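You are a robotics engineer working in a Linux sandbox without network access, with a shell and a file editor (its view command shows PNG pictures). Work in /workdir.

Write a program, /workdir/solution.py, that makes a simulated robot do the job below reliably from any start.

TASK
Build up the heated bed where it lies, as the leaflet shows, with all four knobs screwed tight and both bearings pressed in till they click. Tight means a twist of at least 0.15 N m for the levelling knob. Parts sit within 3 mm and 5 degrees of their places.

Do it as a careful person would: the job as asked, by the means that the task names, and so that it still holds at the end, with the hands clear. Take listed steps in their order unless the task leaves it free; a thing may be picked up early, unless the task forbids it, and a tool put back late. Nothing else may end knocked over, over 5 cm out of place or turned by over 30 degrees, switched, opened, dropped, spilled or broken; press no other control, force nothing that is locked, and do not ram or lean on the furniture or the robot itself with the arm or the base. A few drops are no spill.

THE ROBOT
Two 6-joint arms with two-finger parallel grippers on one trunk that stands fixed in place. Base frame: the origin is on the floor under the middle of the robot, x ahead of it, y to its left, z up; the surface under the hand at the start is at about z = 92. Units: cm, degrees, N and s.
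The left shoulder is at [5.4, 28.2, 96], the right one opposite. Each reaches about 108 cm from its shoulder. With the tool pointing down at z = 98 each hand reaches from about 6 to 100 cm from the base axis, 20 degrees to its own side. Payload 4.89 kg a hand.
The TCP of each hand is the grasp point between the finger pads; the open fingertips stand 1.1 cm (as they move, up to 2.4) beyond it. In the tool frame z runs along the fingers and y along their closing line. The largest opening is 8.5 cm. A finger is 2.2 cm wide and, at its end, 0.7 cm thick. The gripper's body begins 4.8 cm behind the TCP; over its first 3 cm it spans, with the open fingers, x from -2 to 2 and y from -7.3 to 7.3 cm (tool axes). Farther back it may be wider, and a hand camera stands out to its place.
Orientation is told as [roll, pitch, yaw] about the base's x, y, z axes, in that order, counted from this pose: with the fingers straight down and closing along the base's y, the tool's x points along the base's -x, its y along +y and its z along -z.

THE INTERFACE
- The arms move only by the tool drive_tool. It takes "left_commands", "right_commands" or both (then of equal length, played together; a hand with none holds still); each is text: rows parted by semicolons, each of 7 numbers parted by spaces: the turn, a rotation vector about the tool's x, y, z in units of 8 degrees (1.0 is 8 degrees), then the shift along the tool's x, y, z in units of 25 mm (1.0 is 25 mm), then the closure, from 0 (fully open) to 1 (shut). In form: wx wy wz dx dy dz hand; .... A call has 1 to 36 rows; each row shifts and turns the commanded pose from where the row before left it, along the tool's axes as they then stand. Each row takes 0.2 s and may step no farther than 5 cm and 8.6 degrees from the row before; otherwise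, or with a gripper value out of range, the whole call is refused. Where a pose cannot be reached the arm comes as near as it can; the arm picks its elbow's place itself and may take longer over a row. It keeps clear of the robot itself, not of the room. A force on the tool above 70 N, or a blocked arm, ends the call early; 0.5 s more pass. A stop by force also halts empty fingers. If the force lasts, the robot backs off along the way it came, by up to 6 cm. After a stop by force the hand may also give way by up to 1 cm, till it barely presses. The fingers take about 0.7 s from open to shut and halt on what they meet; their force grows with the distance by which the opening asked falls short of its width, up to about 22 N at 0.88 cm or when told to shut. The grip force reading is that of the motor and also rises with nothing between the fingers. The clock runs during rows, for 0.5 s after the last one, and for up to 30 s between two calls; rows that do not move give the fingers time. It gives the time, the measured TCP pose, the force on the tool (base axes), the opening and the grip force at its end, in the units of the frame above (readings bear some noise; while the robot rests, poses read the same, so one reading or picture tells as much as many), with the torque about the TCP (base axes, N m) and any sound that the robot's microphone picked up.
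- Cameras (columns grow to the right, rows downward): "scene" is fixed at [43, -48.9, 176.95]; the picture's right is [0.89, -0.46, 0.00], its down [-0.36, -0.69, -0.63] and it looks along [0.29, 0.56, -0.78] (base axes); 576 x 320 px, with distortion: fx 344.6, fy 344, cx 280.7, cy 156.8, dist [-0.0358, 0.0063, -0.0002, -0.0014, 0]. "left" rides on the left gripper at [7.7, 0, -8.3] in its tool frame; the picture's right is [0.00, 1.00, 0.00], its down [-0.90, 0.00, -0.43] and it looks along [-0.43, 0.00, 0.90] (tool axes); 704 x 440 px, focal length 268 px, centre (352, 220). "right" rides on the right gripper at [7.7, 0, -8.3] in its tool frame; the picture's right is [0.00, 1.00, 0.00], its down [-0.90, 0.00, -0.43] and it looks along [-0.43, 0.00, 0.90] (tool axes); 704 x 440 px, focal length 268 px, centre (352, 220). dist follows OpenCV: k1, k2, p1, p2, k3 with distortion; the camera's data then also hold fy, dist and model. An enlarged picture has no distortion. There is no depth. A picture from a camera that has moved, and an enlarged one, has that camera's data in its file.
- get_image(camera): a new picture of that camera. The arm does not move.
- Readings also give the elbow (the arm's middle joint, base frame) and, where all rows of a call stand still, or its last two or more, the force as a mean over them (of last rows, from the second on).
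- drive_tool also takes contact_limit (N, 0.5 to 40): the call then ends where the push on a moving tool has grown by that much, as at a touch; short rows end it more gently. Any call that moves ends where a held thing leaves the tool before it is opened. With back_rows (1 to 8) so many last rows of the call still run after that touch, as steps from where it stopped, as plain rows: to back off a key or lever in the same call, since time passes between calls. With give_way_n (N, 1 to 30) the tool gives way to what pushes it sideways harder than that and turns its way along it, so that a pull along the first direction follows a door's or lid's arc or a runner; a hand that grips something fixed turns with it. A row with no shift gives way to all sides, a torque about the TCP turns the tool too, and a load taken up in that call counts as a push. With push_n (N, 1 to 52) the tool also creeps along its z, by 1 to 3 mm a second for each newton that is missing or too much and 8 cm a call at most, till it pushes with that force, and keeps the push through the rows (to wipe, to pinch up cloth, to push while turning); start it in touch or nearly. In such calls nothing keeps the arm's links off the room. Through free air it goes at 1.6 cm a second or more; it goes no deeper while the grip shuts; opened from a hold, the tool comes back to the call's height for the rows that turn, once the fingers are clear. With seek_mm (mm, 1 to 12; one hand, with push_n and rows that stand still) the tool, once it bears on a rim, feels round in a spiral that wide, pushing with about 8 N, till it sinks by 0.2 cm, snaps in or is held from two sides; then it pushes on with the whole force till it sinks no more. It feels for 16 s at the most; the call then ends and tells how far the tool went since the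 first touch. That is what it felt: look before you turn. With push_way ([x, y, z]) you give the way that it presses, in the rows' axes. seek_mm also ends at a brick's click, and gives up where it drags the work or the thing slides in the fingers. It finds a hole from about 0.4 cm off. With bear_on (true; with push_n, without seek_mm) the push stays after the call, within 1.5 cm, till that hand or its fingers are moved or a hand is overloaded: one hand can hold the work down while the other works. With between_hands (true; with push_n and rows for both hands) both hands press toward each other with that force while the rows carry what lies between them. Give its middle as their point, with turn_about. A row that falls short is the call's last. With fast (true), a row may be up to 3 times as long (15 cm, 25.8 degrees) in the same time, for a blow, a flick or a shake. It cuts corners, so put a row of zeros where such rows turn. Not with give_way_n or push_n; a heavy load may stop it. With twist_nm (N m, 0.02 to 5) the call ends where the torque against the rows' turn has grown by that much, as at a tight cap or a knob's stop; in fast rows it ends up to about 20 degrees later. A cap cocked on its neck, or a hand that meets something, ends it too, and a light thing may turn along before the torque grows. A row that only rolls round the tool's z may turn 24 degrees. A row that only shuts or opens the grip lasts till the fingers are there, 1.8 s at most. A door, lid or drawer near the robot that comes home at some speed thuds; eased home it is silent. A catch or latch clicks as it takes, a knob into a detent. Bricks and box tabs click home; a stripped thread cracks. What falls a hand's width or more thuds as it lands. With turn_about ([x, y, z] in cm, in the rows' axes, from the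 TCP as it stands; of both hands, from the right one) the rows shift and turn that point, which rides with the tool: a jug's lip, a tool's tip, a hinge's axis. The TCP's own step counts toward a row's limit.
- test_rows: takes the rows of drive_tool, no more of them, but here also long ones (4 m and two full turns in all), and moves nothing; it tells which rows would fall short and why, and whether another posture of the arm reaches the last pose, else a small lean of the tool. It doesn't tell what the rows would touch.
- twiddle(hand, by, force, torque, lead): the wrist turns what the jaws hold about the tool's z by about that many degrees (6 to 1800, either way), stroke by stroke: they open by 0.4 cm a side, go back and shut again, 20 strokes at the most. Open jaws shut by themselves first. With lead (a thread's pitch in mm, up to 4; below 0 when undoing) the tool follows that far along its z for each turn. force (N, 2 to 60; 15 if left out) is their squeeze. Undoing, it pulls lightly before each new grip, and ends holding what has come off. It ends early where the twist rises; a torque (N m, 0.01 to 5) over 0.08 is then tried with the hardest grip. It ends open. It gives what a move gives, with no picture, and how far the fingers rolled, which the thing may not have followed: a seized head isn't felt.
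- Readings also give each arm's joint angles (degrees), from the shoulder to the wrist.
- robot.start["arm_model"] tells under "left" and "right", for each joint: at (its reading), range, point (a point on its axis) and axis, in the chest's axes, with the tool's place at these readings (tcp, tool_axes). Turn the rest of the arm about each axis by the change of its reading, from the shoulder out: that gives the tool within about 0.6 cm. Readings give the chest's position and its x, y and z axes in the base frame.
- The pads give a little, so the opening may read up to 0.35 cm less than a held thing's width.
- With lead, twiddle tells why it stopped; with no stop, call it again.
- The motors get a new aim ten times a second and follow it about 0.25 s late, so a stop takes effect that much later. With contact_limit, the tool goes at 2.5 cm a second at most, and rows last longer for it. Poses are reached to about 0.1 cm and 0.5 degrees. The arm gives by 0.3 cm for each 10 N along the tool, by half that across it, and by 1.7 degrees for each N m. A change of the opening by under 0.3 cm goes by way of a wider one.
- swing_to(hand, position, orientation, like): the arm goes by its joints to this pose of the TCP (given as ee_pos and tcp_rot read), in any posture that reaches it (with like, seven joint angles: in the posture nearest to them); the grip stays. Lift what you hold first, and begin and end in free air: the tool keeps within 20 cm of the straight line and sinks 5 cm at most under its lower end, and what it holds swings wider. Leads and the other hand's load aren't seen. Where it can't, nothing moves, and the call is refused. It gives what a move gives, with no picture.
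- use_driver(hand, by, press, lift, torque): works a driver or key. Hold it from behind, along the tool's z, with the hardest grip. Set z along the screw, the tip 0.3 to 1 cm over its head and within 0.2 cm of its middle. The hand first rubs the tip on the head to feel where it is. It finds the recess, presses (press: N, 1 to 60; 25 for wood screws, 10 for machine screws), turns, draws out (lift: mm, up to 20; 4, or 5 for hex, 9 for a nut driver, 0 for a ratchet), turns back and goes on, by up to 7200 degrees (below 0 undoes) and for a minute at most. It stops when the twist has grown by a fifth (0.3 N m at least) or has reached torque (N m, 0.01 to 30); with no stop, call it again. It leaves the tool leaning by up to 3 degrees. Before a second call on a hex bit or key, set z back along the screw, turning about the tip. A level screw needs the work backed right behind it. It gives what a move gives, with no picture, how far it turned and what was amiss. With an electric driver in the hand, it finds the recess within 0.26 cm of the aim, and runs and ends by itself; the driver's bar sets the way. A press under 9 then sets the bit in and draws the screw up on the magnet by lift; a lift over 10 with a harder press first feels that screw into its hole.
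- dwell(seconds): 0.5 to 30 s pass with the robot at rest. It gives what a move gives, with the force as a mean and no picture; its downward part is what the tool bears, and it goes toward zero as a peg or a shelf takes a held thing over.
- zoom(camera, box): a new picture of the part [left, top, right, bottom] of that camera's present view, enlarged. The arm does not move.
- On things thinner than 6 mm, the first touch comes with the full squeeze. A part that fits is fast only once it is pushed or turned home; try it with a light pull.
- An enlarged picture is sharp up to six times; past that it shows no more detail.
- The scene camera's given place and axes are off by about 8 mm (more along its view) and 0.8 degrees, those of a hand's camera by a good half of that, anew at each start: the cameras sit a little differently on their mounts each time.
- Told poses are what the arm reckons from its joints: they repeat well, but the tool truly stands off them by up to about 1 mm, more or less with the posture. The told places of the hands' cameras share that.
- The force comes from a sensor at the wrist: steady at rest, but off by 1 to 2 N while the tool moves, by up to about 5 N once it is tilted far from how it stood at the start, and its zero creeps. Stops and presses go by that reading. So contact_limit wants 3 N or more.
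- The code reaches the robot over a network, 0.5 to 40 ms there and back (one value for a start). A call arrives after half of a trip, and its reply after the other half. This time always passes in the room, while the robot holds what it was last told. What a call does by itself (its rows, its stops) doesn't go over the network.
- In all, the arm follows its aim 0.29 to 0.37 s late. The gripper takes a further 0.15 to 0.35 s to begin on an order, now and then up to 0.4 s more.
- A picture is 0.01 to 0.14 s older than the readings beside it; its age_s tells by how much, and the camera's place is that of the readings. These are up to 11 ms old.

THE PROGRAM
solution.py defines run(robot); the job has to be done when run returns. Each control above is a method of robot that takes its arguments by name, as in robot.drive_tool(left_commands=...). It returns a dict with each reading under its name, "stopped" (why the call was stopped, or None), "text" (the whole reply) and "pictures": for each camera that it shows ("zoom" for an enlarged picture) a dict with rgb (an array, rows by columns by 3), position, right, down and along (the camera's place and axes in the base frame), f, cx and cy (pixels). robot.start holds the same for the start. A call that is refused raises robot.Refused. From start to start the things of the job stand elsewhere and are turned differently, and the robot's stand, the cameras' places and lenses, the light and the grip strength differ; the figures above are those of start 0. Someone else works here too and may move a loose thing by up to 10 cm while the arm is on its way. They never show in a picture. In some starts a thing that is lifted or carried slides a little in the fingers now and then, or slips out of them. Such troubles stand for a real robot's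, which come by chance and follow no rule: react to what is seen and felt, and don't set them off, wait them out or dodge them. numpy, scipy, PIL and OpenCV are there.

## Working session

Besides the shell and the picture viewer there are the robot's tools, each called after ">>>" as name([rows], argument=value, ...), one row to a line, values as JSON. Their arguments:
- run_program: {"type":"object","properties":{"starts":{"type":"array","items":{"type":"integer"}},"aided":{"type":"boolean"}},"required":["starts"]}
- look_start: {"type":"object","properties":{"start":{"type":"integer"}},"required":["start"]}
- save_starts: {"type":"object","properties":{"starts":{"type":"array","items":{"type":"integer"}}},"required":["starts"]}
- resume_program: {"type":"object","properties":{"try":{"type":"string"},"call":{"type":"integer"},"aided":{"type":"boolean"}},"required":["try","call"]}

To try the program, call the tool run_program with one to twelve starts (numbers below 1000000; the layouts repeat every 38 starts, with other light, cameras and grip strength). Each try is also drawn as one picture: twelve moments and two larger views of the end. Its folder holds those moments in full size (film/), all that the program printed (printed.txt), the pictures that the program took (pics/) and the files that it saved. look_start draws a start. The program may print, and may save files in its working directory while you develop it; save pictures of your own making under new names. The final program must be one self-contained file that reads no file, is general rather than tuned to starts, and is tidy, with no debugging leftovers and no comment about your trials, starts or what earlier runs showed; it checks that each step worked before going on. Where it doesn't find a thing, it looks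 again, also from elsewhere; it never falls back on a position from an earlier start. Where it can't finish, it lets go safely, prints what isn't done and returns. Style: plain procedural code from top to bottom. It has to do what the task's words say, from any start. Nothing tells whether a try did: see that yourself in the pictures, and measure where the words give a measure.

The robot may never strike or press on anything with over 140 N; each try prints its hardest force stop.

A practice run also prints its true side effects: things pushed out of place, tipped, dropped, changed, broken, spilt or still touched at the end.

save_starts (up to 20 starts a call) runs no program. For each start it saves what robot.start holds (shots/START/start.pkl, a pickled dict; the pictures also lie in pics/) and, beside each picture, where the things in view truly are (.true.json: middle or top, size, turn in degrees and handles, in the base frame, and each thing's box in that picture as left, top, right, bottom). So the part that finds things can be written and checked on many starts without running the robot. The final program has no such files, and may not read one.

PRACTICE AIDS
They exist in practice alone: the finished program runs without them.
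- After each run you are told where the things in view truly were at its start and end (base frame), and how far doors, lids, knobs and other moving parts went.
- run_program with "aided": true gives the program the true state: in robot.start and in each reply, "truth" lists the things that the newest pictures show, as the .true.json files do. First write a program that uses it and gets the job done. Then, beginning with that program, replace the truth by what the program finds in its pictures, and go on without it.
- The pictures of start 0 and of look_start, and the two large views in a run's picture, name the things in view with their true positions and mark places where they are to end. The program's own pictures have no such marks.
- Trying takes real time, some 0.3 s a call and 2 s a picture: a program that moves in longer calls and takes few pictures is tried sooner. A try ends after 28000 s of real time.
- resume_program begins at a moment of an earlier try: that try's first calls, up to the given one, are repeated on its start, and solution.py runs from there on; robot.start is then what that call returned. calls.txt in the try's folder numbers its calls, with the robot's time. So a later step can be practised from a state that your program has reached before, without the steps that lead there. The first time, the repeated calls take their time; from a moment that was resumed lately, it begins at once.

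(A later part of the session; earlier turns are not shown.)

>>> run_program(starts=[252,250,251,258,262,230,233,241,244,246], aided=true)

```text
start 252: the program ran to its end; ended at 1302 s after 773 calls; force stops 1, the hardest at 70 N; side effects: none; picture: runs/022_start252/film.png
truly, at the start (base frame, cm): cable bracket middle [84.3, 47.4, 92.8], turned 93.0 degrees; short spacer middle [56.8, 8.5, 92.7], turned 137.0 degrees; long spacer middle [77.3, -4.2, 93.8], turned 56.0 degrees; long spacer middle [73.6, -16.8, 93.8], turned -58.0 degrees; long spacer middle [58.5, -23.2, 92.8], turned 86.0 degrees; carriage plate middle [77.3, 29.0, 93.9], turned -86.0 degrees; levelling knob middle [54.7, 23.0, 92.7], turned -92.0 degrees; levelling knob middle [89.5, -21.3, 93.2], turned 52.0 degrees; levelling knob middle [60.7, -19.2, 93.6], turned 174.0 degrees; levelling knob middle [82.1, -21.4, 93.6], turned -96.0 degrees; linear bearing middle [72.2, 41.0, 93.6], turned -90.0 degrees; linear bearing middle [79.2, 41.0, 93.6], turned -90.0 degrees; heated bed middle [74.3, 10.0, 94.5], turned -90.0 degrees; bed kit board middle [74.3, 10.0, 92.6], turned -90.0 degrees
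truly, at the end (base frame, cm): cable bracket middle [80.8, 15.5, 94.0], turned -90.0 degrees; short spacer middle [79.7, 15.5, 94.3], turned 137.0 degrees; long spacer middle [68.7, 4.4, 94.1], turned 73.0 degrees; long spacer middle [68.7, 15.4, 94.1], turned -44.0 degrees; long spacer middle [79.7, 4.4, 94.1], turned -139.0 degrees; carriage plate middle [74.2, 10.0, 96.0], turned -90.0 degrees; levelling knob middle [79.7, 15.4, 96.5], turned -127.0 degrees; levelling knob middle [79.7, 4.4, 96.5], turned 40.0 degrees; levelling knob middle [68.7, 15.4, 96.5], turned 165.0 degrees; levelling knob middle [68.7, 4.4, 96.5], turned -116.0 degrees; linear bearing middle [77.4, 9.0, 97.5], turned 90.0 degrees; linear bearing middle [77.3, 9.9, 96.1], turned -90.0 degrees
Setback: the cable bracket is not in the fingers.
drop short sp [15.  5. -0.]
Setback: the short spacer is not in the fingers.
drop linear b [15. -2. -0.]
Setback: the linear bearing is not in the fingers.
Setback: the linear bearing has moved.
Setback: the linear bearing is not in the fingers.
Setback: the linear bearing has moved.
Setback: no loose linear bearing was found.
Setback: the linear bearing has moved.
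Setback: the linear bearing has moved.
Setback: the linear bearing has moved.
drop linear b [ 3. -1.  4.]
Setback: the linear bearing is not in the fingers.
Stopped: the linear bearing is not in the fingers. Not fitted: linear bearing.
sim 1302 real 2018 calls 773

start 250: the program ran to its end; ended at 1830 s after 1275 calls; force stops 0; side effects: none; picture: runs/022_start250/film.png
truly, at the start (base frame, cm): cable bracket middle [78.1, 25.1, 93.7], turned -155.0 degrees; short spacer middle [73.3, -24.0, 93.6], turned -65.0 degrees; long spacer middle [90.2, -34.3, 93.8], turned 155.0 degrees; long spacer middle [67.8, -3.9, 92.8], turned -93.0 degrees; long spacer middle [80.3, -32.1, 93.8], turned 97.0 degrees; carriage plate middle [87.3, 14.0, 93.9], turned -86.0 degrees; levelling knob middle [69.1, -38.9, 93.2], turned 50.0 degrees; levelling knob middle [97.1, -30.7, 93.6], turned 159.0 degrees; levelling knob middle [89.8, -17.9, 93.6], turned 31.0 degrees; levelling knob middle [84.4, -36.5, 93.6], turned 176.0 degrees; linear bearing middle [82.2, 26.0, 93.6], turned -90.0 degrees; linear bearing middle [89.2, 26.0, 93.6], turned -90.0 degrees
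truly, at the end (base frame, cm): cable bracket middle [90.8, 0.5, 94.0], turned -89.0 degrees; short spacer middle [89.7, 0.5, 94.3], turned -29.0 degrees; long spacer middle [89.7, -10.4, 94.1], turned 176.0 degrees; long spacer middle [78.8, -10.6, 94.1], turned -80.0 degrees; long spacer middle [78.6, 0.4, 94.1], turned 122.0 degrees; carriage plate middle [84.2, -5.0, 96.0], turned -90.0 degrees; levelling knob middle [89.7, 0.5, 96.5], turned 40.0 degrees; levelling knob middle [78.8, -10.6, 96.5], turned 137.0 degrees; levelling knob middle [78.7, 0.4, 96.5], turned 23.0 degrees; levelling knob middle [89.8, -10.5, 96.5], turned 158.0 degrees; linear bearing middle [87.3, -5.0, 96.1], turned -90.0 degrees; linear bearing middle [81.1, -5.0, 96.1], turned -90.0 degrees
drop long spa [ 15. -13.   0.]
Setback: the long spacer is not in the fingers.
drag True
drag True
drag True
drag True
drag True
Setback: the long spacer would not lie well.
drag True
drag True
drag True
drag True
Setback: the long spacer would not lie well.
Setback: the linear bearing is not in the fingers.
drop linear b [-9. -0.  0.]
Setback: the linear bearing is not in the fingers.
Setback: no loose linear bearing was found.
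Setback: no loose linear bearing was found.
Setback: no loose linear bearing was found.
Setback: no loose linear bearing was found.
The bed is built up: four knobs tight, both bearings clicked in.
sim 1830 real 2914 calls 1275

start 251: the program ran to its end; ended at 2092 s after 1615 calls; force stops 0; side effects: none; picture: runs/022_start251/film.png
truly, at the start (base frame, cm): cable bracket middle [53.5, 21.3, 93.4], turned 63.0 degrees; short spacer middle [81.4, -8.7, 93.6], turned 7.0 degrees; long spacer middle [86.1, -23.2, 92.9], turned -41.0 degrees; long spacer middle [75.9, -28.7, 93.8], turned -90.0 degrees; long spacer middle [53.4, -28.2, 92.8], turned 99.0 degrees; carriage plate middle [69.6, 24.3, 93.9], turned -74.0 degrees; levelling knob middle [57.6, 16.3, 93.6], turned -172.0 degrees; levelling knob middle [53.8, -8.2, 92.9], turned 162.0 degrees; levelling knob middle [74.1, -17.3, 93.6], turned -101.0 degrees; levelling knob middle [80.3, -25.3, 93.6], turned -141.0 degrees; linear bearing middle [67.2, 36.0, 93.6], turned -90.0 degrees; linear bearing middle [74.2, 36.0, 93.6], turned -90.0 degrees; heated bed middle [69.3, 5.0, 94.5], turned -90.0 degrees; bed kit board middle [69.3, 5.0, 92.6], turned -90.0 degrees
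truly, at the end (base frame, cm): cable bracket middle [75.9, 10.5, 94.0], turned -89.0 degrees; short spacer middle [74.7, 10.5, 94.3], turned 47.0 degrees; long spacer middle [63.7, 10.4, 94.1], turned -13.0 degrees; long spacer middle [63.8, -0.7, 94.1], turned -65.0 degrees; long spacer middle [74.8, -0.5, 94.1], turned 142.0 degrees; carriage plate middle [69.3, 4.9, 96.0], turned -90.0 degrees; levelling knob middle [63.9, -0.6, 96.5], turned 138.0 degrees; levelling knob middle [74.9, -0.5, 96.5], turned 164.0 degrees; levelling knob middle [63.8, 10.4, 96.5], turned -111.0 degrees; levelling knob middle [74.8, 10.5, 96.5], turned -155.0 degrees; linear bearing middle [72.4, 4.9, 96.1], turned -90.0 degrees; linear bearing middle [30.7, 2.3, 92.8], turned -89.0 degrees
drop short sp [ 15. -11.  -0.]
Setback: the short spacer is not in the fingers.
Setback: the linear bearing is not in the fingers.
drop linear b [-9. -2.  1.]
Setback: the linear bearing is not in the fingers.
Setback: no loose linear bearing was found.
Setback: no loose linear bearing was found.
Setback: no loose linear bearing was found.
Setback: no loose linear bearing was found.
Setback: no loose linear bearing was found.
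Setback: no loose linear bearing was found.
Setback: no loose linear bearing was found.
Stopped: no loose linear bearing was found. Not fitted: linear bearing.
sim 2092 real 3913 calls 1615

start 258: the program ran to its end; ended at 1488 s after 794 calls; force stops 0; side effects: none; picture: runs/022_start258/film.png
truly, at the start (base frame, cm): cable bracket middle [73.4, 33.6, 93.7], turned -56.0 degrees; short spacer middle [68.4, -14.4, 92.8], turned -89.0 degrees; long spacer middle [73.7, -1.9, 93.8], turned 84.0 degrees; long spacer middle [81.1, -22.9, 92.9], turned -11.0 degrees; long spacer middle [72.4, 8.3, 93.8], turned -24.0 degrees; carriage plate middle [87.3, 34.0, 93.9], turned -86.0 degrees; levelling knob middle [70.8, 24.9, 93.6], turned -148.0 degrees; levelling knob middle [96.0, -9.5, 93.6], turned -142.0 degrees; levelling knob middle [66.7, 8.3, 92.7], turned -104.0 degrees; levelling knob middle [97.9, -19.0, 93.6], turned -33.0 degrees; linear bearing middle [82.2, 46.0, 93.6], turned -90.0 degrees; linear bearing middle [89.2, 46.0, 93.6], turned -90.0 degrees; heated bed middle [84.3, 15.0, 94.5], turned -90.0 degrees; bed kit board middle [84.3, 15.0, 92.6], turned -90.0 degrees
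truly, at the end (base frame, cm): cable bracket middle [91.0, 20.4, 94.0], turned -90.0 degrees; short spacer middle [99.7, 11.7, 93.2], turned -102.0 degrees; long spacer middle [73.7, -1.9, 93.8], turned 84.0 degrees; long spacer middle [81.1, -22.9, 92.9], turned -11.0 degrees; long spacer middle [72.4, 8.3, 93.8], turned -24.0 degrees; carriage plate middle [87.3, 34.0, 93.9], turned -86.0 degrees; levelling knob middle [70.8, 24.9, 93.6], turned -148.0 degrees; levelling knob middle [96.0, -9.5, 93.6], turned -142.0 degrees; levelling knob middle [66.7, 8.3, 92.7], turned -104.0 degrees; levelling knob middle [97.9, -19.0, 93.6], turned -33.0 degrees; linear bearing middle [82.1, 46.0, 93.6], turned -90.0 degrees; linear bearing middle [89.1, 46.0, 93.6], turned -90.0 degrees
drop short sp [15. -3. -0.]
Setback: the short spacer is not in the fingers.
drag True
drag True
drag True
drag True
drag True
Setback: the short spacer would not lie well.
drag True
drag True
drag True
drag True
drag True
Setback: the short spacer would not lie well.
drag True
drag True
drag True
drag True
drag True
Setback: the short spacer would not lie well.
drag True
drag True
drag True
drag True
drag True
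Setback: the short spacer would not lie well.
drag True
drag True
drag True
drag True
drag True
Setback: the short spacer would not lie well.
drag True
drag True
drag True
drag True
drag True
Setback: the short spacer would not lie well.
drag True
drag True
drag True
drag True
drag True
Setback: the short spacer would not lie well.
Stopped: the short spacer would not lie well. Not fitted: short spacer, long spacer, long spacer, long spacer, carriage plate, levelling knob, levelling knob, levelling knob, levelling knob, linear bearing, linear bearing.
sim 1488 real 1903 calls 794

start 262: the program ran to its end; ended at 862 s after 529 calls; force stops 0; side effects: none; picture: runs/022_start262/film.png
truly, at the start (base frame, cm): cable bracket middle [89.3, 44.3, 92.8], turned -112.0 degrees; short spacer middle [67.0, -20.5, 93.6], turned -35.0 degrees; long spacer middle [86.4, -8.2, 93.8], turned -102.0 degrees; long spacer middle [85.9, -32.2, 92.8], turned -1.0 degrees; long spacer middle [66.0, 5.1, 93.8], turned -113.0 degrees; carriage plate middle [82.3, 24.0, 93.9], turned -86.0 degrees; levelling knob middle [77.6, -13.5, 93.6], turned -99.0 degrees; levelling knob middle [69.9, -26.4, 93.6], turned -29.0 degrees; levelling knob middle [86.2, -20.0, 93.6], turned -107.0 degrees; levelling knob middle [61.7, -8.2, 92.7], turned 154.0 degrees; linear bearing middle [77.2, 36.0, 93.6], turned -90.0 degrees; linear bearing middle [84.2, 36.0, 93.6], turned -90.0 degrees
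truly, at the end (base frame, cm): cable bracket middle [86.1, 10.5, 94.0], turned -90.0 degrees; short spacer middle [84.8, 10.5, 94.3], turned -12.0 degrees; long spacer middle [73.9, -0.6, 94.1], turned -178.0 degrees; long spacer middle [73.9, 10.4, 94.1], turned -101.0 degrees; carriage plate middle [79.5, 5.0, 96.0], turned -90.0 degrees; levelling knob middle [73.9, -0.5, 96.5], turned -134.0 degrees; levelling knob middle [84.9, 10.5, 96.5], turned -29.0 degrees; levelling knob middle [84.9, -0.5, 96.5], turned -124.0 degrees; levelling knob middle [73.9, 10.5, 96.5], turned 129.0 degrees; linear bearing middle [82.6, 5.0, 96.1], turned -91.0 degrees; linear bearing middle [76.4, 5.0, 96.1], turned -90.0 degrees
drop short sp [15.  8. -0.]
Setback: the short spacer is not in the fingers.
drop long spa [13.  1. -0.]
Setback: the long spacer is not in the fingers.
drop linear b [15.  4. -0.]
Setback: the linear bearing is not in the fingers.
drop linear b [-9. -3.  1.]
Setback: the linear bearing is not in the fingers.
The bed is built up: four knobs tight, both bearings clicked in.
sim 862 real 1390 calls 529

start 230: the program ran to its end; ended at 691 s after 398 calls; force stops 0; side effects: none; picture: runs/022_start230/film.png
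truly, at the start (base frame, cm): cable bracket middle [80.1, -9.1, 93.7], turned 21.0 degrees; short spacer middle [96.7, -22.3, 93.6], turned -23.0 degrees; long spacer middle [84.8, -11.8, 93.8], turned 115.0 degrees; long spacer middle [72.9, 8.8, 93.8], turned 22.0 degrees; long spacer middle [70.9, -20.9, 93.8], turned 162.0 degrees; carriage plate middle [86.0, 22.4, 93.9], turned 82.0 degrees; levelling knob middle [69.9, -26.2, 93.6], turned -149.0 degrees; levelling knob middle [73.3, -13.4, 93.6], turned 159.0 degrees; levelling knob middle [86.2, -27.1, 93.6], turned -26.0 degrees; levelling knob middle [71.5, -34.6, 92.7], turned 164.0 degrees; linear bearing middle [82.2, 36.0, 93.6], turned -90.0 degrees; linear bearing middle [89.2, 36.0, 93.6], turned -90.0 degrees
truly, at the end (base frame, cm): cable bracket middle [90.9, 10.5, 94.0], turned -91.0 degrees; short spacer middle [89.8, 10.6, 94.3], turned -64.0 degrees; long spacer middle [78.7, -0.4, 94.1], turned 115.0 degrees; long spacer middle [78.7, 10.6, 94.1], turned 24.0 degrees; long spacer middle [89.7, -0.5, 94.1], turned 171.0 degrees; carriage plate middle [84.2, 5.0, 96.0], turned 90.0 degrees; levelling knob middle [89.7, 10.5, 96.5], turned -159.0 degrees; levelling knob middle [78.7, -0.5, 96.5], turned 120.0 degrees; levelling knob middle [78.7, 10.5, 96.5], turned -31.0 degrees; levelling knob middle [89.7, -0.5, 96.5], turned 159.0 degrees; linear bearing middle [87.3, 5.0, 96.1], turned -90.0 degrees; linear bearing middle [81.1, 5.1, 96.1], turned -90.0 degrees
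drop short sp [6. 4. 2.]
Setback: the short spacer is not in the fingers.
drop linear b [14. -0. -0.]
Setback: the linear bearing is not in the fingers.
drop linear b [-9.  2.  1.]
Setback: the linear bearing is not in the fingers.
The bed is built up: four knobs tight, both bearings clicked in.
sim 691 real 1024 calls 398

start 233: the program ran to its end; ended at 945 s after 657 calls; force stops 0; side effects: none; picture: runs/022_start233/film.png
truly, at the start (base frame, cm): cable bracket middle [81.4, 30.9, 93.5], turned -15.0 degrees; short spacer middle [68.0, -29.2, 93.6], turned -111.0 degrees; long spacer middle [89.0, -26.8, 93.8], turned -130.0 degrees; long spacer middle [90.9, -37.0, 93.8], turned 76.0 degrees; long spacer middle [67.9, -44.3, 92.9], turned 12.0 degrees; carriage plate middle [82.3, 14.0, 93.9], turned -86.0 degrees; levelling knob middle [84.0, -38.6, 93.6], turned 162.0 degrees; levelling knob middle [65.5, -18.2, 93.6], turned -96.0 degrees; levelling knob middle [72.0, -17.4, 93.6], turned 0.0 degrees; levelling knob middle [79.2, -31.4, 93.6], turned 115.0 degrees; linear bearing middle [77.2, 26.0, 93.6], turned -90.0 degrees; linear bearing middle [84.2, 26.0, 93.6], turned -90.0 degrees
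truly, at the end (base frame, cm): cable bracket middle [86.1, 0.5, 94.0], turned -90.0 degrees; short spacer middle [84.9, 0.5, 94.3], turned -115.0 degrees; long spacer middle [73.8, -10.5, 94.1], turned -122.0 degrees; long spacer middle [73.8, 0.6, 94.1], turned 97.0 degrees; long spacer middle [84.8, -10.5, 94.1], turned 42.0 degrees; carriage plate middle [79.4, -5.0, 96.0], turned -90.0 degrees; levelling knob middle [84.9, 0.5, 96.5], turned 155.0 degrees; levelling knob middle [73.8, -10.4, 96.5], turned -125.0 degrees; levelling knob middle [73.9, 0.6, 96.5], turned -33.0 degrees; levelling knob middle [84.8, -10.5, 96.5], turned 97.0 degrees; linear bearing middle [82.5, -5.0, 96.1], turned -90.0 degrees; linear bearing middle [76.3, -4.9, 96.1], turned -90.0 degrees
drop long spa [15. -4.  0.]
Setback: the long spacer is not in the fingers.
drop linear b [11. -4. -0.]
Setback: the linear bearing is not in the fingers.
drop linear b [-9.  3.  1.]
Setback: the linear bearing is not in the fingers.
Setback: no loose linear bearing was found.
The bed is built up: four knobs tight, both bearings clicked in.
sim 945 real 1595 calls 657

start 241: the program ran to its end; ended at 656 s after 396 calls; force stops 0; side effects: none; picture: runs/022_start241/film.png
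truly, at the start (base frame, cm): cable bracket middle [86.2, 33.2, 93.7], turned -28.0 degrees; short spacer middle [96.8, -25.1, 92.7], turned -43.0 degrees; long spacer middle [63.3, -1.7, 93.8], turned 99.0 degrees; long spacer middle [90.2, -34.1, 92.8], turned 85.0 degrees; long spacer middle [67.9, -37.8, 92.9], turned -118.0 degrees; carriage plate middle [77.3, 19.0, 93.9], turned -86.0 degrees; levelling knob middle [60.7, -11.5, 93.6], turned 24.0 degrees; levelling knob middle [75.1, -44.0, 92.9], turned 91.0 degrees; levelling knob middle [65.1, -24.3, 93.6], turned 60.0 degrees; levelling knob middle [86.1, -6.7, 93.6], turned 6.0 degrees; linear bearing middle [72.2, 31.0, 93.6], turned -90.0 degrees; linear bearing middle [79.2, 31.0, 93.6], turned -90.0 degrees
truly, at the end (base frame, cm): cable bracket middle [81.0, 5.5, 94.0], turned -90.0 degrees; short spacer middle [79.8, 5.6, 94.3], turned -36.0 degrees; long spacer middle [68.8, -5.5, 94.1], turned 101.0 degrees; long spacer middle [79.8, -5.4, 94.1], turned 31.0 degrees; long spacer middle [68.8, 5.5, 94.1], turned -88.0 degrees; carriage plate middle [74.4, 0.1, 96.0], turned -90.0 degrees; levelling knob middle [79.8, -5.5, 96.5], turned -17.0 degrees; levelling knob middle [79.8, 5.5, 96.5], turned 83.0 degrees; levelling knob middle [68.8, 5.5, 96.5], turned 27.0 degrees; levelling knob middle [68.8, -5.5, 96.5], turned -33.0 degrees; linear bearing middle [77.5, 0.1, 96.1], turned -90.0 degrees; linear bearing middle [71.3, 0.1, 96.1], turned -90.0 degrees
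drop short sp [15. -2. -0.]
Setback: the short spacer is not in the fingers.
drop linear b [15.  0. -0.]
Setback: the linear bearing is not in the fingers.
drop linear b [-9.  4.  1.]
Setback: the linear bearing is not in the fingers.
The bed is built up: four knobs tight, both bearings clicked in.
sim 656 real 1038 calls 396

start 244: the program ran to its end; ended at 1029 s after 657 calls; force stops 0; side effects: none; picture: runs/022_start244/film.png
truly, at the start (base frame, cm): cable bracket middle [61.3, 24.7, 92.8], turned 132.0 degrees; short spacer middle [73.3, -20.5, 93.6], turned 19.0 degrees; long spacer middle [77.7, -34.8, 93.8], turned -107.0 degrees; long spacer middle [60.4, 16.4, 92.9], turned 133.0 degrees; long spacer middle [63.5, -37.6, 92.9], turned 114.0 degrees; carriage plate middle [75.7, 19.8, 93.9], turned -80.0 degrees; levelling knob middle [70.2, -31.1, 93.6], turned 154.0 degrees; levelling knob middle [67.4, -12.0, 93.6], turned 39.0 degrees; levelling knob middle [82.1, -17.2, 93.6], turned 93.0 degrees; levelling knob middle [102.9, -27.5, 92.7], turned -90.0 degrees; linear bearing middle [77.2, 31.0, 93.6], turned -90.0 degrees; linear bearing middle [84.2, 31.0, 93.6], turned -90.0 degrees; heated bed middle [79.3, 0.0, 94.5], turned -90.0 degrees; bed kit board middle [79.3, 0.0, 92.6], turned -90.0 degrees
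truly, at the end (base frame, cm): cable bracket middle [86.0, 5.4, 94.0], turned -89.0 degrees; short spacer middle [84.9, 5.5, 94.3], turned 59.0 degrees; long spacer middle [84.9, -5.6, 94.1], turned -88.0 degrees; long spacer middle [73.9, -5.7, 94.1], turned 110.0 degrees; long spacer middle [73.8, 5.3, 94.1], turned 148.0 degrees; carriage plate middle [79.4, -0.1, 96.0], turned -90.0 degrees; levelling knob middle [84.9, -5.6, 96.5], turned 145.0 degrees; levelling knob middle [73.9, -5.7, 96.5], turned 11.0 degrees; levelling knob middle [73.8, 5.3, 96.5], turned 58.0 degrees; levelling knob middle [84.8, 5.4, 96.5], turned -156.0 degrees; linear bearing middle [82.5, -0.1, 96.1], turned -89.0 degrees; linear bearing middle [76.3, -0.1, 96.1], turned -89.0 degrees
drop short sp [15.  8. -0.]
Setback: the short spacer is not in the fingers.
drop long spa [15. -9. -0.]
Setback: the long spacer is not in the fingers.
Setback: the carriage plate has moved.
drop linear b [15.  4. -0.]
Setback: the linear bearing is not in the fingers.
drop linear b [-9.  1.  0.]
Setback: the linear bearing is not in the fingers.
Setback: no loose linear bearing was found.
The bed is built up: four knobs tight, both bearings clicked in.
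sim 1029 real 1794 calls 657

start 246: the program ran to its end; ended at 681 s after 401 calls; force stops 0; side effects: none; picture: runs/022_start246/film.png
truly, at the start (base frame, cm): cable bracket middle [47.8, 17.0, 92.8], turned -33.0 degrees; short spacer middle [77.8, -29.8, 93.6], turned -76.0 degrees; long spacer middle [74.5, -11.2, 93.8], turned 173.0 degrees; long spacer middle [55.5, -6.7, 93.8], turned 85.0 degrees; long spacer middle [80.4, 5.0, 93.8], turned 31.0 degrees; carriage plate middle [72.3, 19.0, 93.9], turned -86.0 degrees; levelling knob middle [58.5, 12.7, 93.6], turned 110.0 degrees; levelling knob middle [53.9, -2.1, 93.1], turned -156.0 degrees; levelling knob middle [73.5, -22.3, 93.6], turned -169.0 degrees; levelling knob middle [72.4, -29.7, 93.6], turned 74.0 degrees; linear bearing middle [67.2, 31.0, 93.6], turned -90.0 degrees; linear bearing middle [74.2, 31.0, 93.6], turned -90.0 degrees; heated bed middle [69.3, 0.0, 94.5], turned -90.0 degrees; bed kit board middle [69.3, 0.0, 92.6], turned -90.0 degrees
truly, at the end (base frame, cm): cable bracket middle [76.1, 5.4, 94.0], turned -90.0 degrees; short spacer middle [74.9, 5.4, 94.3], turned -76.0 degrees; long spacer middle [63.9, 5.5, 94.1], turned -165.0 degrees; long spacer middle [74.8, -5.6, 94.1], turned 85.0 degrees; long spacer middle [63.9, -5.5, 94.1], turned 86.0 degrees; carriage plate middle [69.4, -0.1, 96.0], turned -90.0 degrees; levelling knob middle [74.9, -5.6, 96.5], turned 64.0 degrees; levelling knob middle [63.9, -5.5, 96.5], turned 172.0 degrees; levelling knob middle [74.9, 5.4, 96.5], turned 173.0 degrees; levelling knob middle [63.9, 5.5, 96.5], turned 72.0 degrees; linear bearing middle [72.5, -0.1, 96.1], turned -90.0 degrees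; linear bearing middle [66.3, -0.1, 96.1], turned -90.0 degrees
drop long spa [15. -2. -0.]
Setback: the long spacer is not in the fingers.
drop linear b [ 15. -12.   0.]
Setback: the linear bearing is not in the fingers.
drop linear b [-9. -2.  1.]
Setback: the linear bearing is not in the fingers.
The bed is built up: four knobs tight, both bearings clicked in.
sim 682 real 1013 calls 401
```

```bash
cd /workdir; ls; ls runs | tail -30; grep -n -i -B6 -A6 "force\|stop" runs/022_start252/log.txt | head -150
```

```text
dev
dev_bak_016
dev_bak_019
dev_bak_020
dev_bak_021
final_v1.py
pics
runs
shots
solution.py
start0
tmp_a.png
tmp_b.png
tmp_zone.png
tools_truth.py
020_start54
020_start58
020_start61
020_start65
020_start69
020_start72
020_start75
020_start87
021_start202
021_start205
021_start207
021_start212
021_start213
021_start214
021_start217
021_start220
021_start222
021_start224
021_start226
021_start227
022_start230
022_start233
022_start241
022_start244
022_start246
022_start250
022_start251
022_start252
022_start258
022_start262
19-    76 c53    examine linear b 0.79 true [-0.03 -0.   -0.07] 11 at [79.17 41.   93.53] lean 1.76
20-    87 c57    examine cable br 0.88 true [-0.08  0.01  0.03] 0 at [84.22 47.41 92.83] lean 0.58
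21-    87 c57 survey car[77 29]0.81 lev[ 61 -19]0.91 lev[ 82 -21]0.95 lev[55 23]0.90 lon[ 58 -23]0.99 lon[ 74 -17]0.97 lon[78 -4]0.97 sho[57  9]0.96 lin[72 41]1.00 cab[84 47]1.00 lin[79 41]1.00 lev[ 89 -21]0.75
22-    98 c61    examine cable br 0.86 true [-0.08  0.01  0.02] 0 at [84.22 47.41 92.82] lean 0.57
23-    98 c61 plan cable bracket direct left 6.78 tilt 0 0
24-   104 c63    over cable br 0.92 true [-0.06  0.04 -0.  ] 0 d [0.03 0.03 0.  ] [-0.   -0.   -0.15]
25:   108 c66    stop: stopped in row 1 (left hand): the force on the tool passed its limit at 70 N (the readings are from after the stop); the
26-   108 c66    took cable bracket left w 1.52 off [-0.03  0.   -0.42]
27-   108 c66 trouble the cable bracket is not in the fingers
28-   120 c71    examine cable br 0.86 true [-0.01  0.02  0.01] 0 at [89.49 47.42 92.81] lean 0.35
29-   126 c73    examine cable br 0.88 true [-0.01  0.03  0.01] 0 at [89.49 47.43 92.81] lean 0.65
30-   126 c73 plan cable bracket direct left 6.81 tilt 0 0
31-   136 c75    over cable br 0.94 true [-0.    0.01 -0.  ] 0 d [ 0.01 -0.02  0.  ] [ 0.   -0.   -0.16]
32-   140 c78    took cable bracket left w 3.88 off [-0.02 -0.02  0.03]
33-   148 c81    held cable br 0.92 true [-0.    0.05  0.07] 0 SHIFT [-0.02  0.    0.01] d [ 0.03 -0.   -0.06] [-0.02 -0.35  0.06]
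34-   148 c82    bed heated b 0.89 d [-0.02 -0.12 -0.  ] [0.  0.  0.1]
35-   153 c86    lowered 2.97 [0.3, 0.2, -0.2]
36:   161 c87    stop: stopped in row 5 (left hand): it sank and bears again, or is held from two sides; the commanded pose is now the measured
37-   161 c87    sought 0.07 [ 0.22  0.26 -2.91]
38-   164 c90    seated cable br 0.59 true [0.07 0.07 0.01] 0 d [-0.11  0.01  0.01] [0.06 0.36 0.21]
39-   164 c90 DONE cable bracket
40-   171 c94    examine short sp 0.89 true [-0.02 -0.01 -0.05] 0 at [56.78  8.49 92.65] lean 0.33
41-   171 c94 plan short spacer direct left 0.01 tilt 0 0
42-   174 c96    over short sp 0.97 true [-0.    0.01 -0.  ] 0 d [0.02 0.02 0.  ] [-0. -0. -0.]
--
61-   259 c147 plan long spacer direct right 0.00 tilt 0 0
62-   269 c150    over long spa 0.97 true [ 0.04  0.13 -0.  ] 0 d [ 0.06  0.1  -0.  ] [-0. -0. -0.]
63-   275 c155    took long spacer right w 1.56 off [-0.03 -0.07 -0.02]
64-   279 c158    held long spa 0.95 true [0.01 0.15 0.04] 0 SHIFT [ 0.05 -0.09 -0.01] d [-0.03  0.03 -0.05] [ 0.01 -0.51  0.  ]
65-   279 c159    bed heated b 0.89 d [0.02 0.14 0.  ] [ 0.    0.   -0.04]
66-   283 c163    lowered 2.86 [-0.8, 0.3, 0.0]
67:   291 c164    stop: stopped in row 5 (right hand): it sank and bears again, or is held from two sides; the commanded pose is now the measure
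68-   291 c164    sought 0.05 [-0.2  -0.24 -2.81]
69-   294 c167    seated long spa 0.84 true [-0.03  0.18  0.01] 0 d [-0.03  0.01  0.01] [-0.04 -0.01 -0.12]
70-   294 c167 DONE long spacer
71-   301 c171    examine long spa 0.90 true [-0.    0.08  0.05] 0 at [ 73.6  -16.72  93.85] lean 1.17
72-   301 c171 plan long spacer direct right 0.30 tilt 0 0
73-   305 c173    over long spa 0.97 true [ 0.03  0.09 -0.  ] 0 d [ 0.04  0.01 -0.  ] [-0. -0. -0.]
```

```bash
cd /workdir; wc -l dev/p*.py; cat dev/x_drop3.py; ls runs/022_start252
```

```text
  194 dev/p1_motion.py
   85 dev/p2_shapes.py
  453 dev/p3_vision.py
  260 dev/p4_plan.py
  624 dev/p5_act.py
  124 dev/p6_main.py
 1740 total

_put_on = put_on
DROPS = dict(rng=None, at=-1, n=0)
def put_on(plan):
    if DROPS["rng"] is None: DROPS["rng"] = np.random.default_rng(int(now.whole["left"].rgb.sum()))
    rng = DROPS["rng"]; done = sum(t.fitted for t in now.things); part = now.held.part
    if DROPS["at"] != done: DROPS["at"], DROPS["n"] = done, 0
    DROPS["n"] += 1
    if DROPS["n"] == 1 and (done in (10, 11) or done in (1, 3) and rng.random() < 0.6):
        if done == 11:
            yaw = rng.choice((0, 180)); y = rng.choice((-1, 1)) * rng.uniform(0, 4.5)
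            at = placed(now.bed, np.array([-9.0 if now.bed[0][0] > 76 else rng.choice((-9.0, 9.3)), y, 0.6]))
            goal = within_reach(now.hand, compose((at, plan.pose[1]), now.grip), 1)
            travel(shifted(goal, 4 * UP)); lower(-4 * UP, 4, 0.4)
            drive(now.hand, line(now.aim[now.hand], np.sign(now.bed[0][0] - at[0]) * 0.3 * AHEAD, 0.5), now.width + 1.5)
        else:
            at = placed(now.bed, np.array([14.9 if part is BEARING else 14.75, rng.uniform(-14, 14), 0.5]))
            R = tool_axes(0, 25) @ now.grip[1].T
            goal = within_reach(now.hand, compose((at - R @ part.middle, R), now.grip), 1)
            travel(shifted(goal, 4 * UP)); lower(-4 * UP, 4, 0.4); hold_still(now.hand, 1, now.width + 1.5)
        where = compose(inverse(now.bed), held_pose())[0]
        note("INJECTED drop", part.name, "bed xy", where); print("drop", part.name[:8], where.round())
        still_held()
    _put_on(plan)
def screw_down(knob):
    knob.pose = shifted(knob.pose, 0.45 * UP)
_note = note
def note(*a):
    _note(*a)
    if a[0] == "drag": print("drag", bool(a[1]))
    if a[0] == "   way out": print("way out")
calls.txt
film
film.png
log.pkl
log.txt
pics
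printed.txt
solution.py
state143.pkl
state167.pkl
state189.pkl
state229.pkl
state248.pkl
state271.pkl
state295.pkl
state318.pkl
state357.pkl
state409.pkl
state773.pkl
state90.pkl
```

```bash
cd /workdir; cat runs/022_start252/printed.txt | head -50; sed -n 22,30p runs/022_start252/log.txt | cut -c1-600; sed -n 60,70p runs/022_start252/calls.txt | cut -c1-400
```

```text
Setback: the cable bracket is not in the fingers.
drop short sp [15.  5. -0.]
Setback: the short spacer is not in the fingers.
drop linear b [15. -2. -0.]
Setback: the linear bearing is not in the fingers.
Setback: the linear bearing has moved.
Setback: the linear bearing is not in the fingers.
Setback: the linear bearing has moved.
Setback: no loose linear bearing was found.
Setback: the linear bearing has moved.
Setback: the linear bearing has moved.
Setback: the linear bearing has moved.
drop linear b [ 3. -1.  4.]
Setback: the linear bearing is not in the fingers.
Stopped: the linear bearing is not in the fingers. Not fitted: linear bearing.
sim 1302 real 2018 calls 773
    98 c61    examine cable br 0.86 true [-0.08  0.01  0.02] 0 at [84.22 47.41 92.82] lean 0.57
    98 c61 plan cable bracket direct left 6.78 tilt 0 0
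   104 c63    over cable br 0.92 true [-0.06  0.04 -0.  ] 0 d [0.03 0.03 0.  ] [-0.   -0.   -0.15]
   108 c66    stop: stopped in row 1 (left hand): the force on the tool passed its limit at 70 N (the readings are from after the stop); the
   108 c66    took cable bracket left w 1.52 off [-0.03  0.   -0.42]
   108 c66 trouble the cable bracket is not in the fingers
   120 c71    examine cable br 0.86 true [-0.01  0.02  0.01] 0 at [89.49 47.42 92.81] lean 0.35
   126 c73    examine cable br 0.88 true [-0.01  0.03  0.01] 0 at [89.49 47.43 92.81] lean 0.65
   126 c73 plan cable bracket direct left 6.81 tilt 0 0
60 97.6 s drive_tool
61 97.6 s zoom
62 104.5 s drive_tool
63 104.6 s zoom
64 105.6 s drive_tool
65 107.2 s drive_tool
66 108.5 s drive_tool
67 110.1 s drive_tool
68 116.0 s drive_tool
69 116.0 s zoom
70 119.5 s drive_tool
```

```bash
cd /workdir; cat dev/p1_motion.py dev/p2_shapes.py
```

```text
"""Builds up the print bed unit: bracket, spacers, carriage plate, knobs, bearings."""
import functools
import itertools

import cv2
import numpy as np
from scipy.ndimage import gaussian_filter1d, maximum_filter1d
from scipy.spatial.transform import Rotation

HANDS = ("left", "right")
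SIDE = {"left": 1, "right": -1}
AHEAD, LEFT, UP = np.eye(3)
ORIGIN = (np.zeros(3), np.eye(3))
TOOL_DOWN = np.diag([-1.0, 1.0, -1.0])
TABLE_Z = 92.0


class Record:
    """A bundle of named values."""

    def __init__(self, **values):
        vars(self).update(values)


class Trouble(Exception):
    """A step did not work out."""


# What the program knows at present. A pose is a pair (position, rotation matrix).
now = Record()


# ---------------------------------------------------------------- poses

def unit(v):
    return v / np.linalg.norm(v, axis=-1, keepdims=True)


def turn(axis, degrees):
    return cv2.Rodrigues(np.asarray(axis, float) * np.radians(degrees))[0]


def turn_vector(R):
    """The rotation vector of a matrix, in degrees."""
    return Rotation.from_matrix(R).as_rotvec(degrees=True)


def lean_vector(up):
    """The shortest rotation (degrees) that takes the vertical to this direction."""
    axis = np.cross(UP, up)
    size = np.linalg.norm(axis)
    if size < 1e-9:
        return np.array([0.0 if up[2] > 0 else 180.0, 0.0, 0.0])
    return axis / size * np.degrees(np.arctan2(size, up[2]))


def heading(v):
    return np.degrees(np.arctan2(v[1], v[0]))


def wrap(degrees):
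    return (degrees + 180) % 360 - 180


def tool_axes(yaw, tilt):
    """Fingers down, then tilted about their closing line so that they point toward yaw."""
    return turn(UP, yaw) @ turn(LEFT, -tilt) @ TOOL_DOWN


def compose(a, b):
    return a[0] + a[1] @ b[0], a[1] @ b[1]


def inverse(a):
    return -a[1].T @ a[0], a[1].T


def shifted(pose, by):
    return pose[0] + by, pose[1]


def spun(pose, point, degrees):
    """The pose, turned about the vertical through this point."""
    R = turn(UP, degrees)
    return point + R @ (pose[0] - point), R @ pose[1]


def lean(pose):
    return np.linalg.norm(lean_vector(pose[1][:, 2]))


def placed(pose, points):
    return pose[0] + points @ pose[1].T


# ---------------------------------------------------------------- arms

def read_arm(start, hand):
    """The arm's main lengths, from its joint model."""
    model = start["arm_model"][hand]
    point = np.array(model["point"])
    side = np.array(model["axis"][1])
    upper, fore = (np.linalg.norm(np.cross(point[b] - point[a], side)) for a, b in ((1, 3), (3, 4)))
    wrist = point[6] - point[5]
    tool_z = np.array(model["tool_axes"][2])
    return Record(
        base=point[0] + start["chest position"], length=upper + fore,
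        offset=(point[5] - point[0]) @ side, wrist=np.linalg.norm(np.cross(wrist, tool_z)),
        tool=(model["tcp"] - point[5]) @ tool_z)


def posture(hand, pose):
    """For a tool pose: cm of reach to spare, the arm's heading, the wrist's roll and its first joint's place."""
    arm, (p, R) = now.arm[hand], pose
    v = p - arm.tool * R[:, 2] - arm.base
    angle = np.arctan2(v[1], v[0]) - np.arcsin(np.clip(arm.offset / np.hypot(v[0], v[1]), -1, 1))
    side = np.array([-np.sin(angle), np.cos(angle), 0.0])
    out = unit(np.cross(R[:, 2], side))
    return Record(
        spare=arm.length - np.linalg.norm(v - arm.wrist * out - arm.offset * side), heading=np.degrees(angle),
        roll=np.degrees(np.arctan2(-R[:, 1] @ out, -R[:, 0] @ out)), wrist=arm.base + v - arm.wrist * out)


def within_reach(hand, pose, spare=0.5):
    """The pose, drawn level toward the shoulder as far as the arm needs."""
    inward = unit((now.arm[hand].base - pose[0]) * [1, 1, 0])
    for _ in range(12):
        short = spare - posture(hand, pose).spare
        if short < 0.02:
            break
        pose = shifted(pose, inward * short)
    return pose


def tool_pose(hand):
    R = Rotation.from_euler("xyz", now.reading[hand + "_tcp_rot"], degrees=True).as_matrix()
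    return np.array(now.reading[hand + "_ee_pos"]), R @ TOOL_DOWN


def opening(hand):
    return now.reading[hand + "_opening"]


def tip_length(width):
    """How far the fingertips stand beyond the TCP at this opening."""
    return np.sqrt(5.715 ** 2 - (width / 2 - 0.52) ** 2) - 3.25


def path(hand, goal, step):
    """Poses from the present aim to the goal, by a way that spares the wrist's limit."""
    ends = []
    for p, R in (now.aim[hand], goal):
        lean = lean_vector(-R[:, 2])
        arm_heading = posture(hand, (p, R)).heading
        yaw = heading((turn(lean, -1) @ R @ TOOL_DOWN)[:, 0])
        ends.append(np.r_[p, lean, arm_heading + wrap(yaw - arm_heading)])
    change = ends[1] - ends[0]
    count = max(1, int(np.ceil(max(np.linalg.norm(change[:3]) / step, np.linalg.norm(change[3:]) / 7.5))))
    poses = []
    for k in range(1, count):
        e = ends[0] + change * k / count
        poses.append(within_reach(hand, (e[:3], turn(e[3:6], 1) @ turn(UP, e[6]) @ TOOL_DOWN), 0.2))
    return poses + [goal]


def drive(hand, poses, width=None, most_turn=8.5, **options):
    """Runs the tool through the poses with this opening; returns why it stopped, or None."""
    if width is not None:
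        now.closure[hand] = float(np.clip(1 - width / 8.5, 0, 1))
    rows = []
    last = now.aim[hand]
    for pose in poses:
        shift, R = compose(inverse(last), pose)
        spin = turn_vector(R)
        count = max(1, int(np.ceil(max(np.linalg.norm(shift) / 4.9, np.linalg.norm(spin) / most_turn))))
        for k in range(count):
            row = np.r_[spin / count / 8, turn(spin, -k / count) @ shift / count / 2.5, now.closure[hand]]
            rows.append(" ".join(f"{v:.5f}" for v in row))
        last = pose
    for first in range(0, len(rows), 36):
        reply = now.robot.drive_tool(**{hand + "_commands": "; ".join(rows[first:first + 36])}, **options)
        now.reading = reply
        now.sounds += str(reply.get("heard", ""))
        why = reply["stopped"] or ("out of reach" if "out of reach" in reply["text"] else None)
        if why and "as much as was asked" not in why: note("   stop:", why[:120])  #dbg
        if why or "push_n" in options:
            now.aim[hand] = tool_pose(hand)
            return why
    now.aim[hand] = last
    return None


def hold_still(hand, rows=1, width=None, **options):
    return drive(hand, [now.aim[hand]] * rows, width, **options)


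# ---------------------------------------------------------------- the kit (cm)

def box(xs, ys, zs):
    return np.array(list(itertools.product(xs, ys, zs)), float)


def ring(radius, z, count=32):
    angle = np.linspace(0, 2 * np.pi, count, endpoint=False)
    return np.c_[radius * np.cos(angle), radius * np.sin(angle), np.full(count, z)]


def drum(radius, low, high, bevel=0.0):
    levels = ((radius - bevel, low), (radius, low + bevel), (radius, high - bevel), (radius - bevel, high))
    return np.vstack([ring(*level) for level in levels[1:3] + (levels[::3] if bevel else ())])


def hold(line, middle, width, depth, least=-0.15, floor=0.2, room=0.15):
    """A way to hold a part: the closing line (None for any level one), the point between the pads and the width.

    depth, least: how far the fingertips should reach past that point, and how far they must.
    floor, room: how far they stay over the part's foot, and over other things.
    """
    return Record(line=line, middle=middle, width=width, depth=depth, least=least, floor=floor, room=room)


def kind(name, count, pieces, colour=None, shine=None, plain=(), holes=(), holds=(), nips=(), rough=0.02):
    """A kind of part, made of convex pieces.

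    colour: the middle of its hues, their spread (degrees) and its least saturation.
    shine: for a pale part, its least brightness against its surroundings, its least contrast,
        and the shares of it that may look dark and coloured.
    plain: further pieces, whose outline doesn't show well.
    holes: each as (middle, way out, radius).
    holds: the best one first. nips: shallow holds, just to get it out of a groove.
    rough: how far its outline strays from the pieces'.
    """
    points = np.vstack(pieces + list(plain))
    return Record(
        name=name, count=count, pieces=pieces, colour=colour, shine=shine, plain=list(plain), holes=holes,
        holds=holds, nips=nips, rough=rough, points=points, middle=(points.min(0) + points.max(0)) / 2)


def spacer(name, count, height, colour):
    return kind(name, count, [drum(0.8, 0, height, 0.035)], colour,
                holes=[(height * UP, UP, 0.31), (0 * UP, -UP, 0.31)],
                holds=[hold(None, height / 2 * UP, 1.6, height / 2 - 0.4), hold(UP, height / 2 * UP, height, 0.4)],
                nips=[hold(UP, height / 2 * UP, height, 0, least=-0.5, room=0)])


SIGNS = list(itertools.product((1, -1), (1, -1)))
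STUDS = [np.array([5.5 * sx, 5.5 * sy, 0]) for sx, sy in SIGNS]
STUD_HEIGHT = 3.0
BED_THICK, BOARD_THICK = 0.3, 0.9
BOARD_HALF = np.array([14.5, 35.0])
LEAFLET_X, LEAFLET_SLOPE = 16, 0.58  # how near it may stand behind the bed's middle, and how it leans back
PLATE_SEAT, SEAT_X = 1.8 * UP, 3.1
TERMINALS = [box((6.75, 7.95), (5.5 + s * 0.85, 5.5 + s * 1.67), (0, 0.55)) for s in (1, -1)]
BED_FITTINGS = TERMINALS + [drum(0.25, 0, STUD_HEIGHT) + stud for stud in STUDS]
CLIPS = [box((sx * SEAT_X + d - 0.15, sx * SEAT_X + d + 0.15), (sy * 1.3, sy * 2.1), (0.3, 1.3))
         for sx, sy in SIGNS for d in (-0.94, 0.94)]
END_STOPS = [box((sx * SEAT_X - 0.65, sx * SEAT_X + 0.65), (sy * 2.3, sy * 2.6), (0.3, 0.65)) for sx, sy in SIGNS]
PLATE_ARMS = [np.vstack([drum(1.05, 0, 0.3) + stud, drum(1.1, 0, 0.3) + stud * 0.55]) for stud in STUDS]

BED = kind("heated bed", 1, [box((-8, 8), (-8, 8), (0,))], (0, 20, 0.25))
BRACKET = kind("cable bracket", 1,
               [box((-0.8, 3.1), (-0.8, 0.8), (0, 0.4)), box((1.6, 3.1), (-0.8, 0.8), (0, 1.6))],
               shine=(1.1, 0.06, 0.25, 0.3), holes=[(0.4 * UP, UP, 0.3), (0 * UP, -UP, 0.3)],
               holds=[hold(LEFT, 2.35 * AHEAD + 1.25 * UP, 1.6, 0.5), hold(AHEAD, 1.15 * AHEAD + 0.2 * UP, 3.9, 0.5)])
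SHORT_SPACER = spacer("short spacer", 1, 1.4, (137, 30, 0.36))
LONG_SPACER = spacer("long spacer", 3, 1.8, (49, 14, 0.5))
PLATE = kind("carriage plate", 1, [box((-0.8, 0.8), (-1.6, 1.6), (0.3, 2.1))] + CLIPS + END_STOPS, (26, 12, 0.52),
             plain=[box((-4.4, 4.4), (-3.2, 3.2), (0, 0.3))] + PLATE_ARMS,
             holds=[hold(LEFT, 1.2 * UP, 3.2, 0.6, floor=0.55)])
KNOB = kind("levelling knob", 4, [drum(1.62, 0.4, 1.4, 0.05), drum(0.6, 0, 0.5)], (213, 22, 0.44),
            holes=[(1.4 * UP, UP, 0.26), (0 * UP, -UP, 0.26)], holds=[hold(None, 0.9 * UP, 3.3, 0.4)], rough=0.05)
BRASS = (42, 20, 0.35)
BEARING = kind("linear bearing", 2, [drum(0.75, -2.25, 2.25)[:, [0, 2, 1]] + 0.75 * UP],
               shine=(0.8, 0.11, 0.45, 0.4), holes=[(0.75 * UP + 2.25 * way, way, 0.62) for way in (LEFT, -LEFT)],
               holds=[hold(LEFT, 0.8 * UP, 4.5, 0.25, floor=0.45)]
               + [hold(AHEAD, 0.75 * UP + y * LEFT, 1.5, 0.5, least=0.3) for y in (0, 1.4, -1.4)],
               nips=[hold(LEFT, 0.75 * UP, 4.5, 0, least=-0.5, room=0)])
SPACERS = (SHORT_SPACER, LONG_SPACER)
PARTS = (BRACKET, SHORT_SPACER, LONG_SPACER, PLATE, KNOB, BEARING)
```

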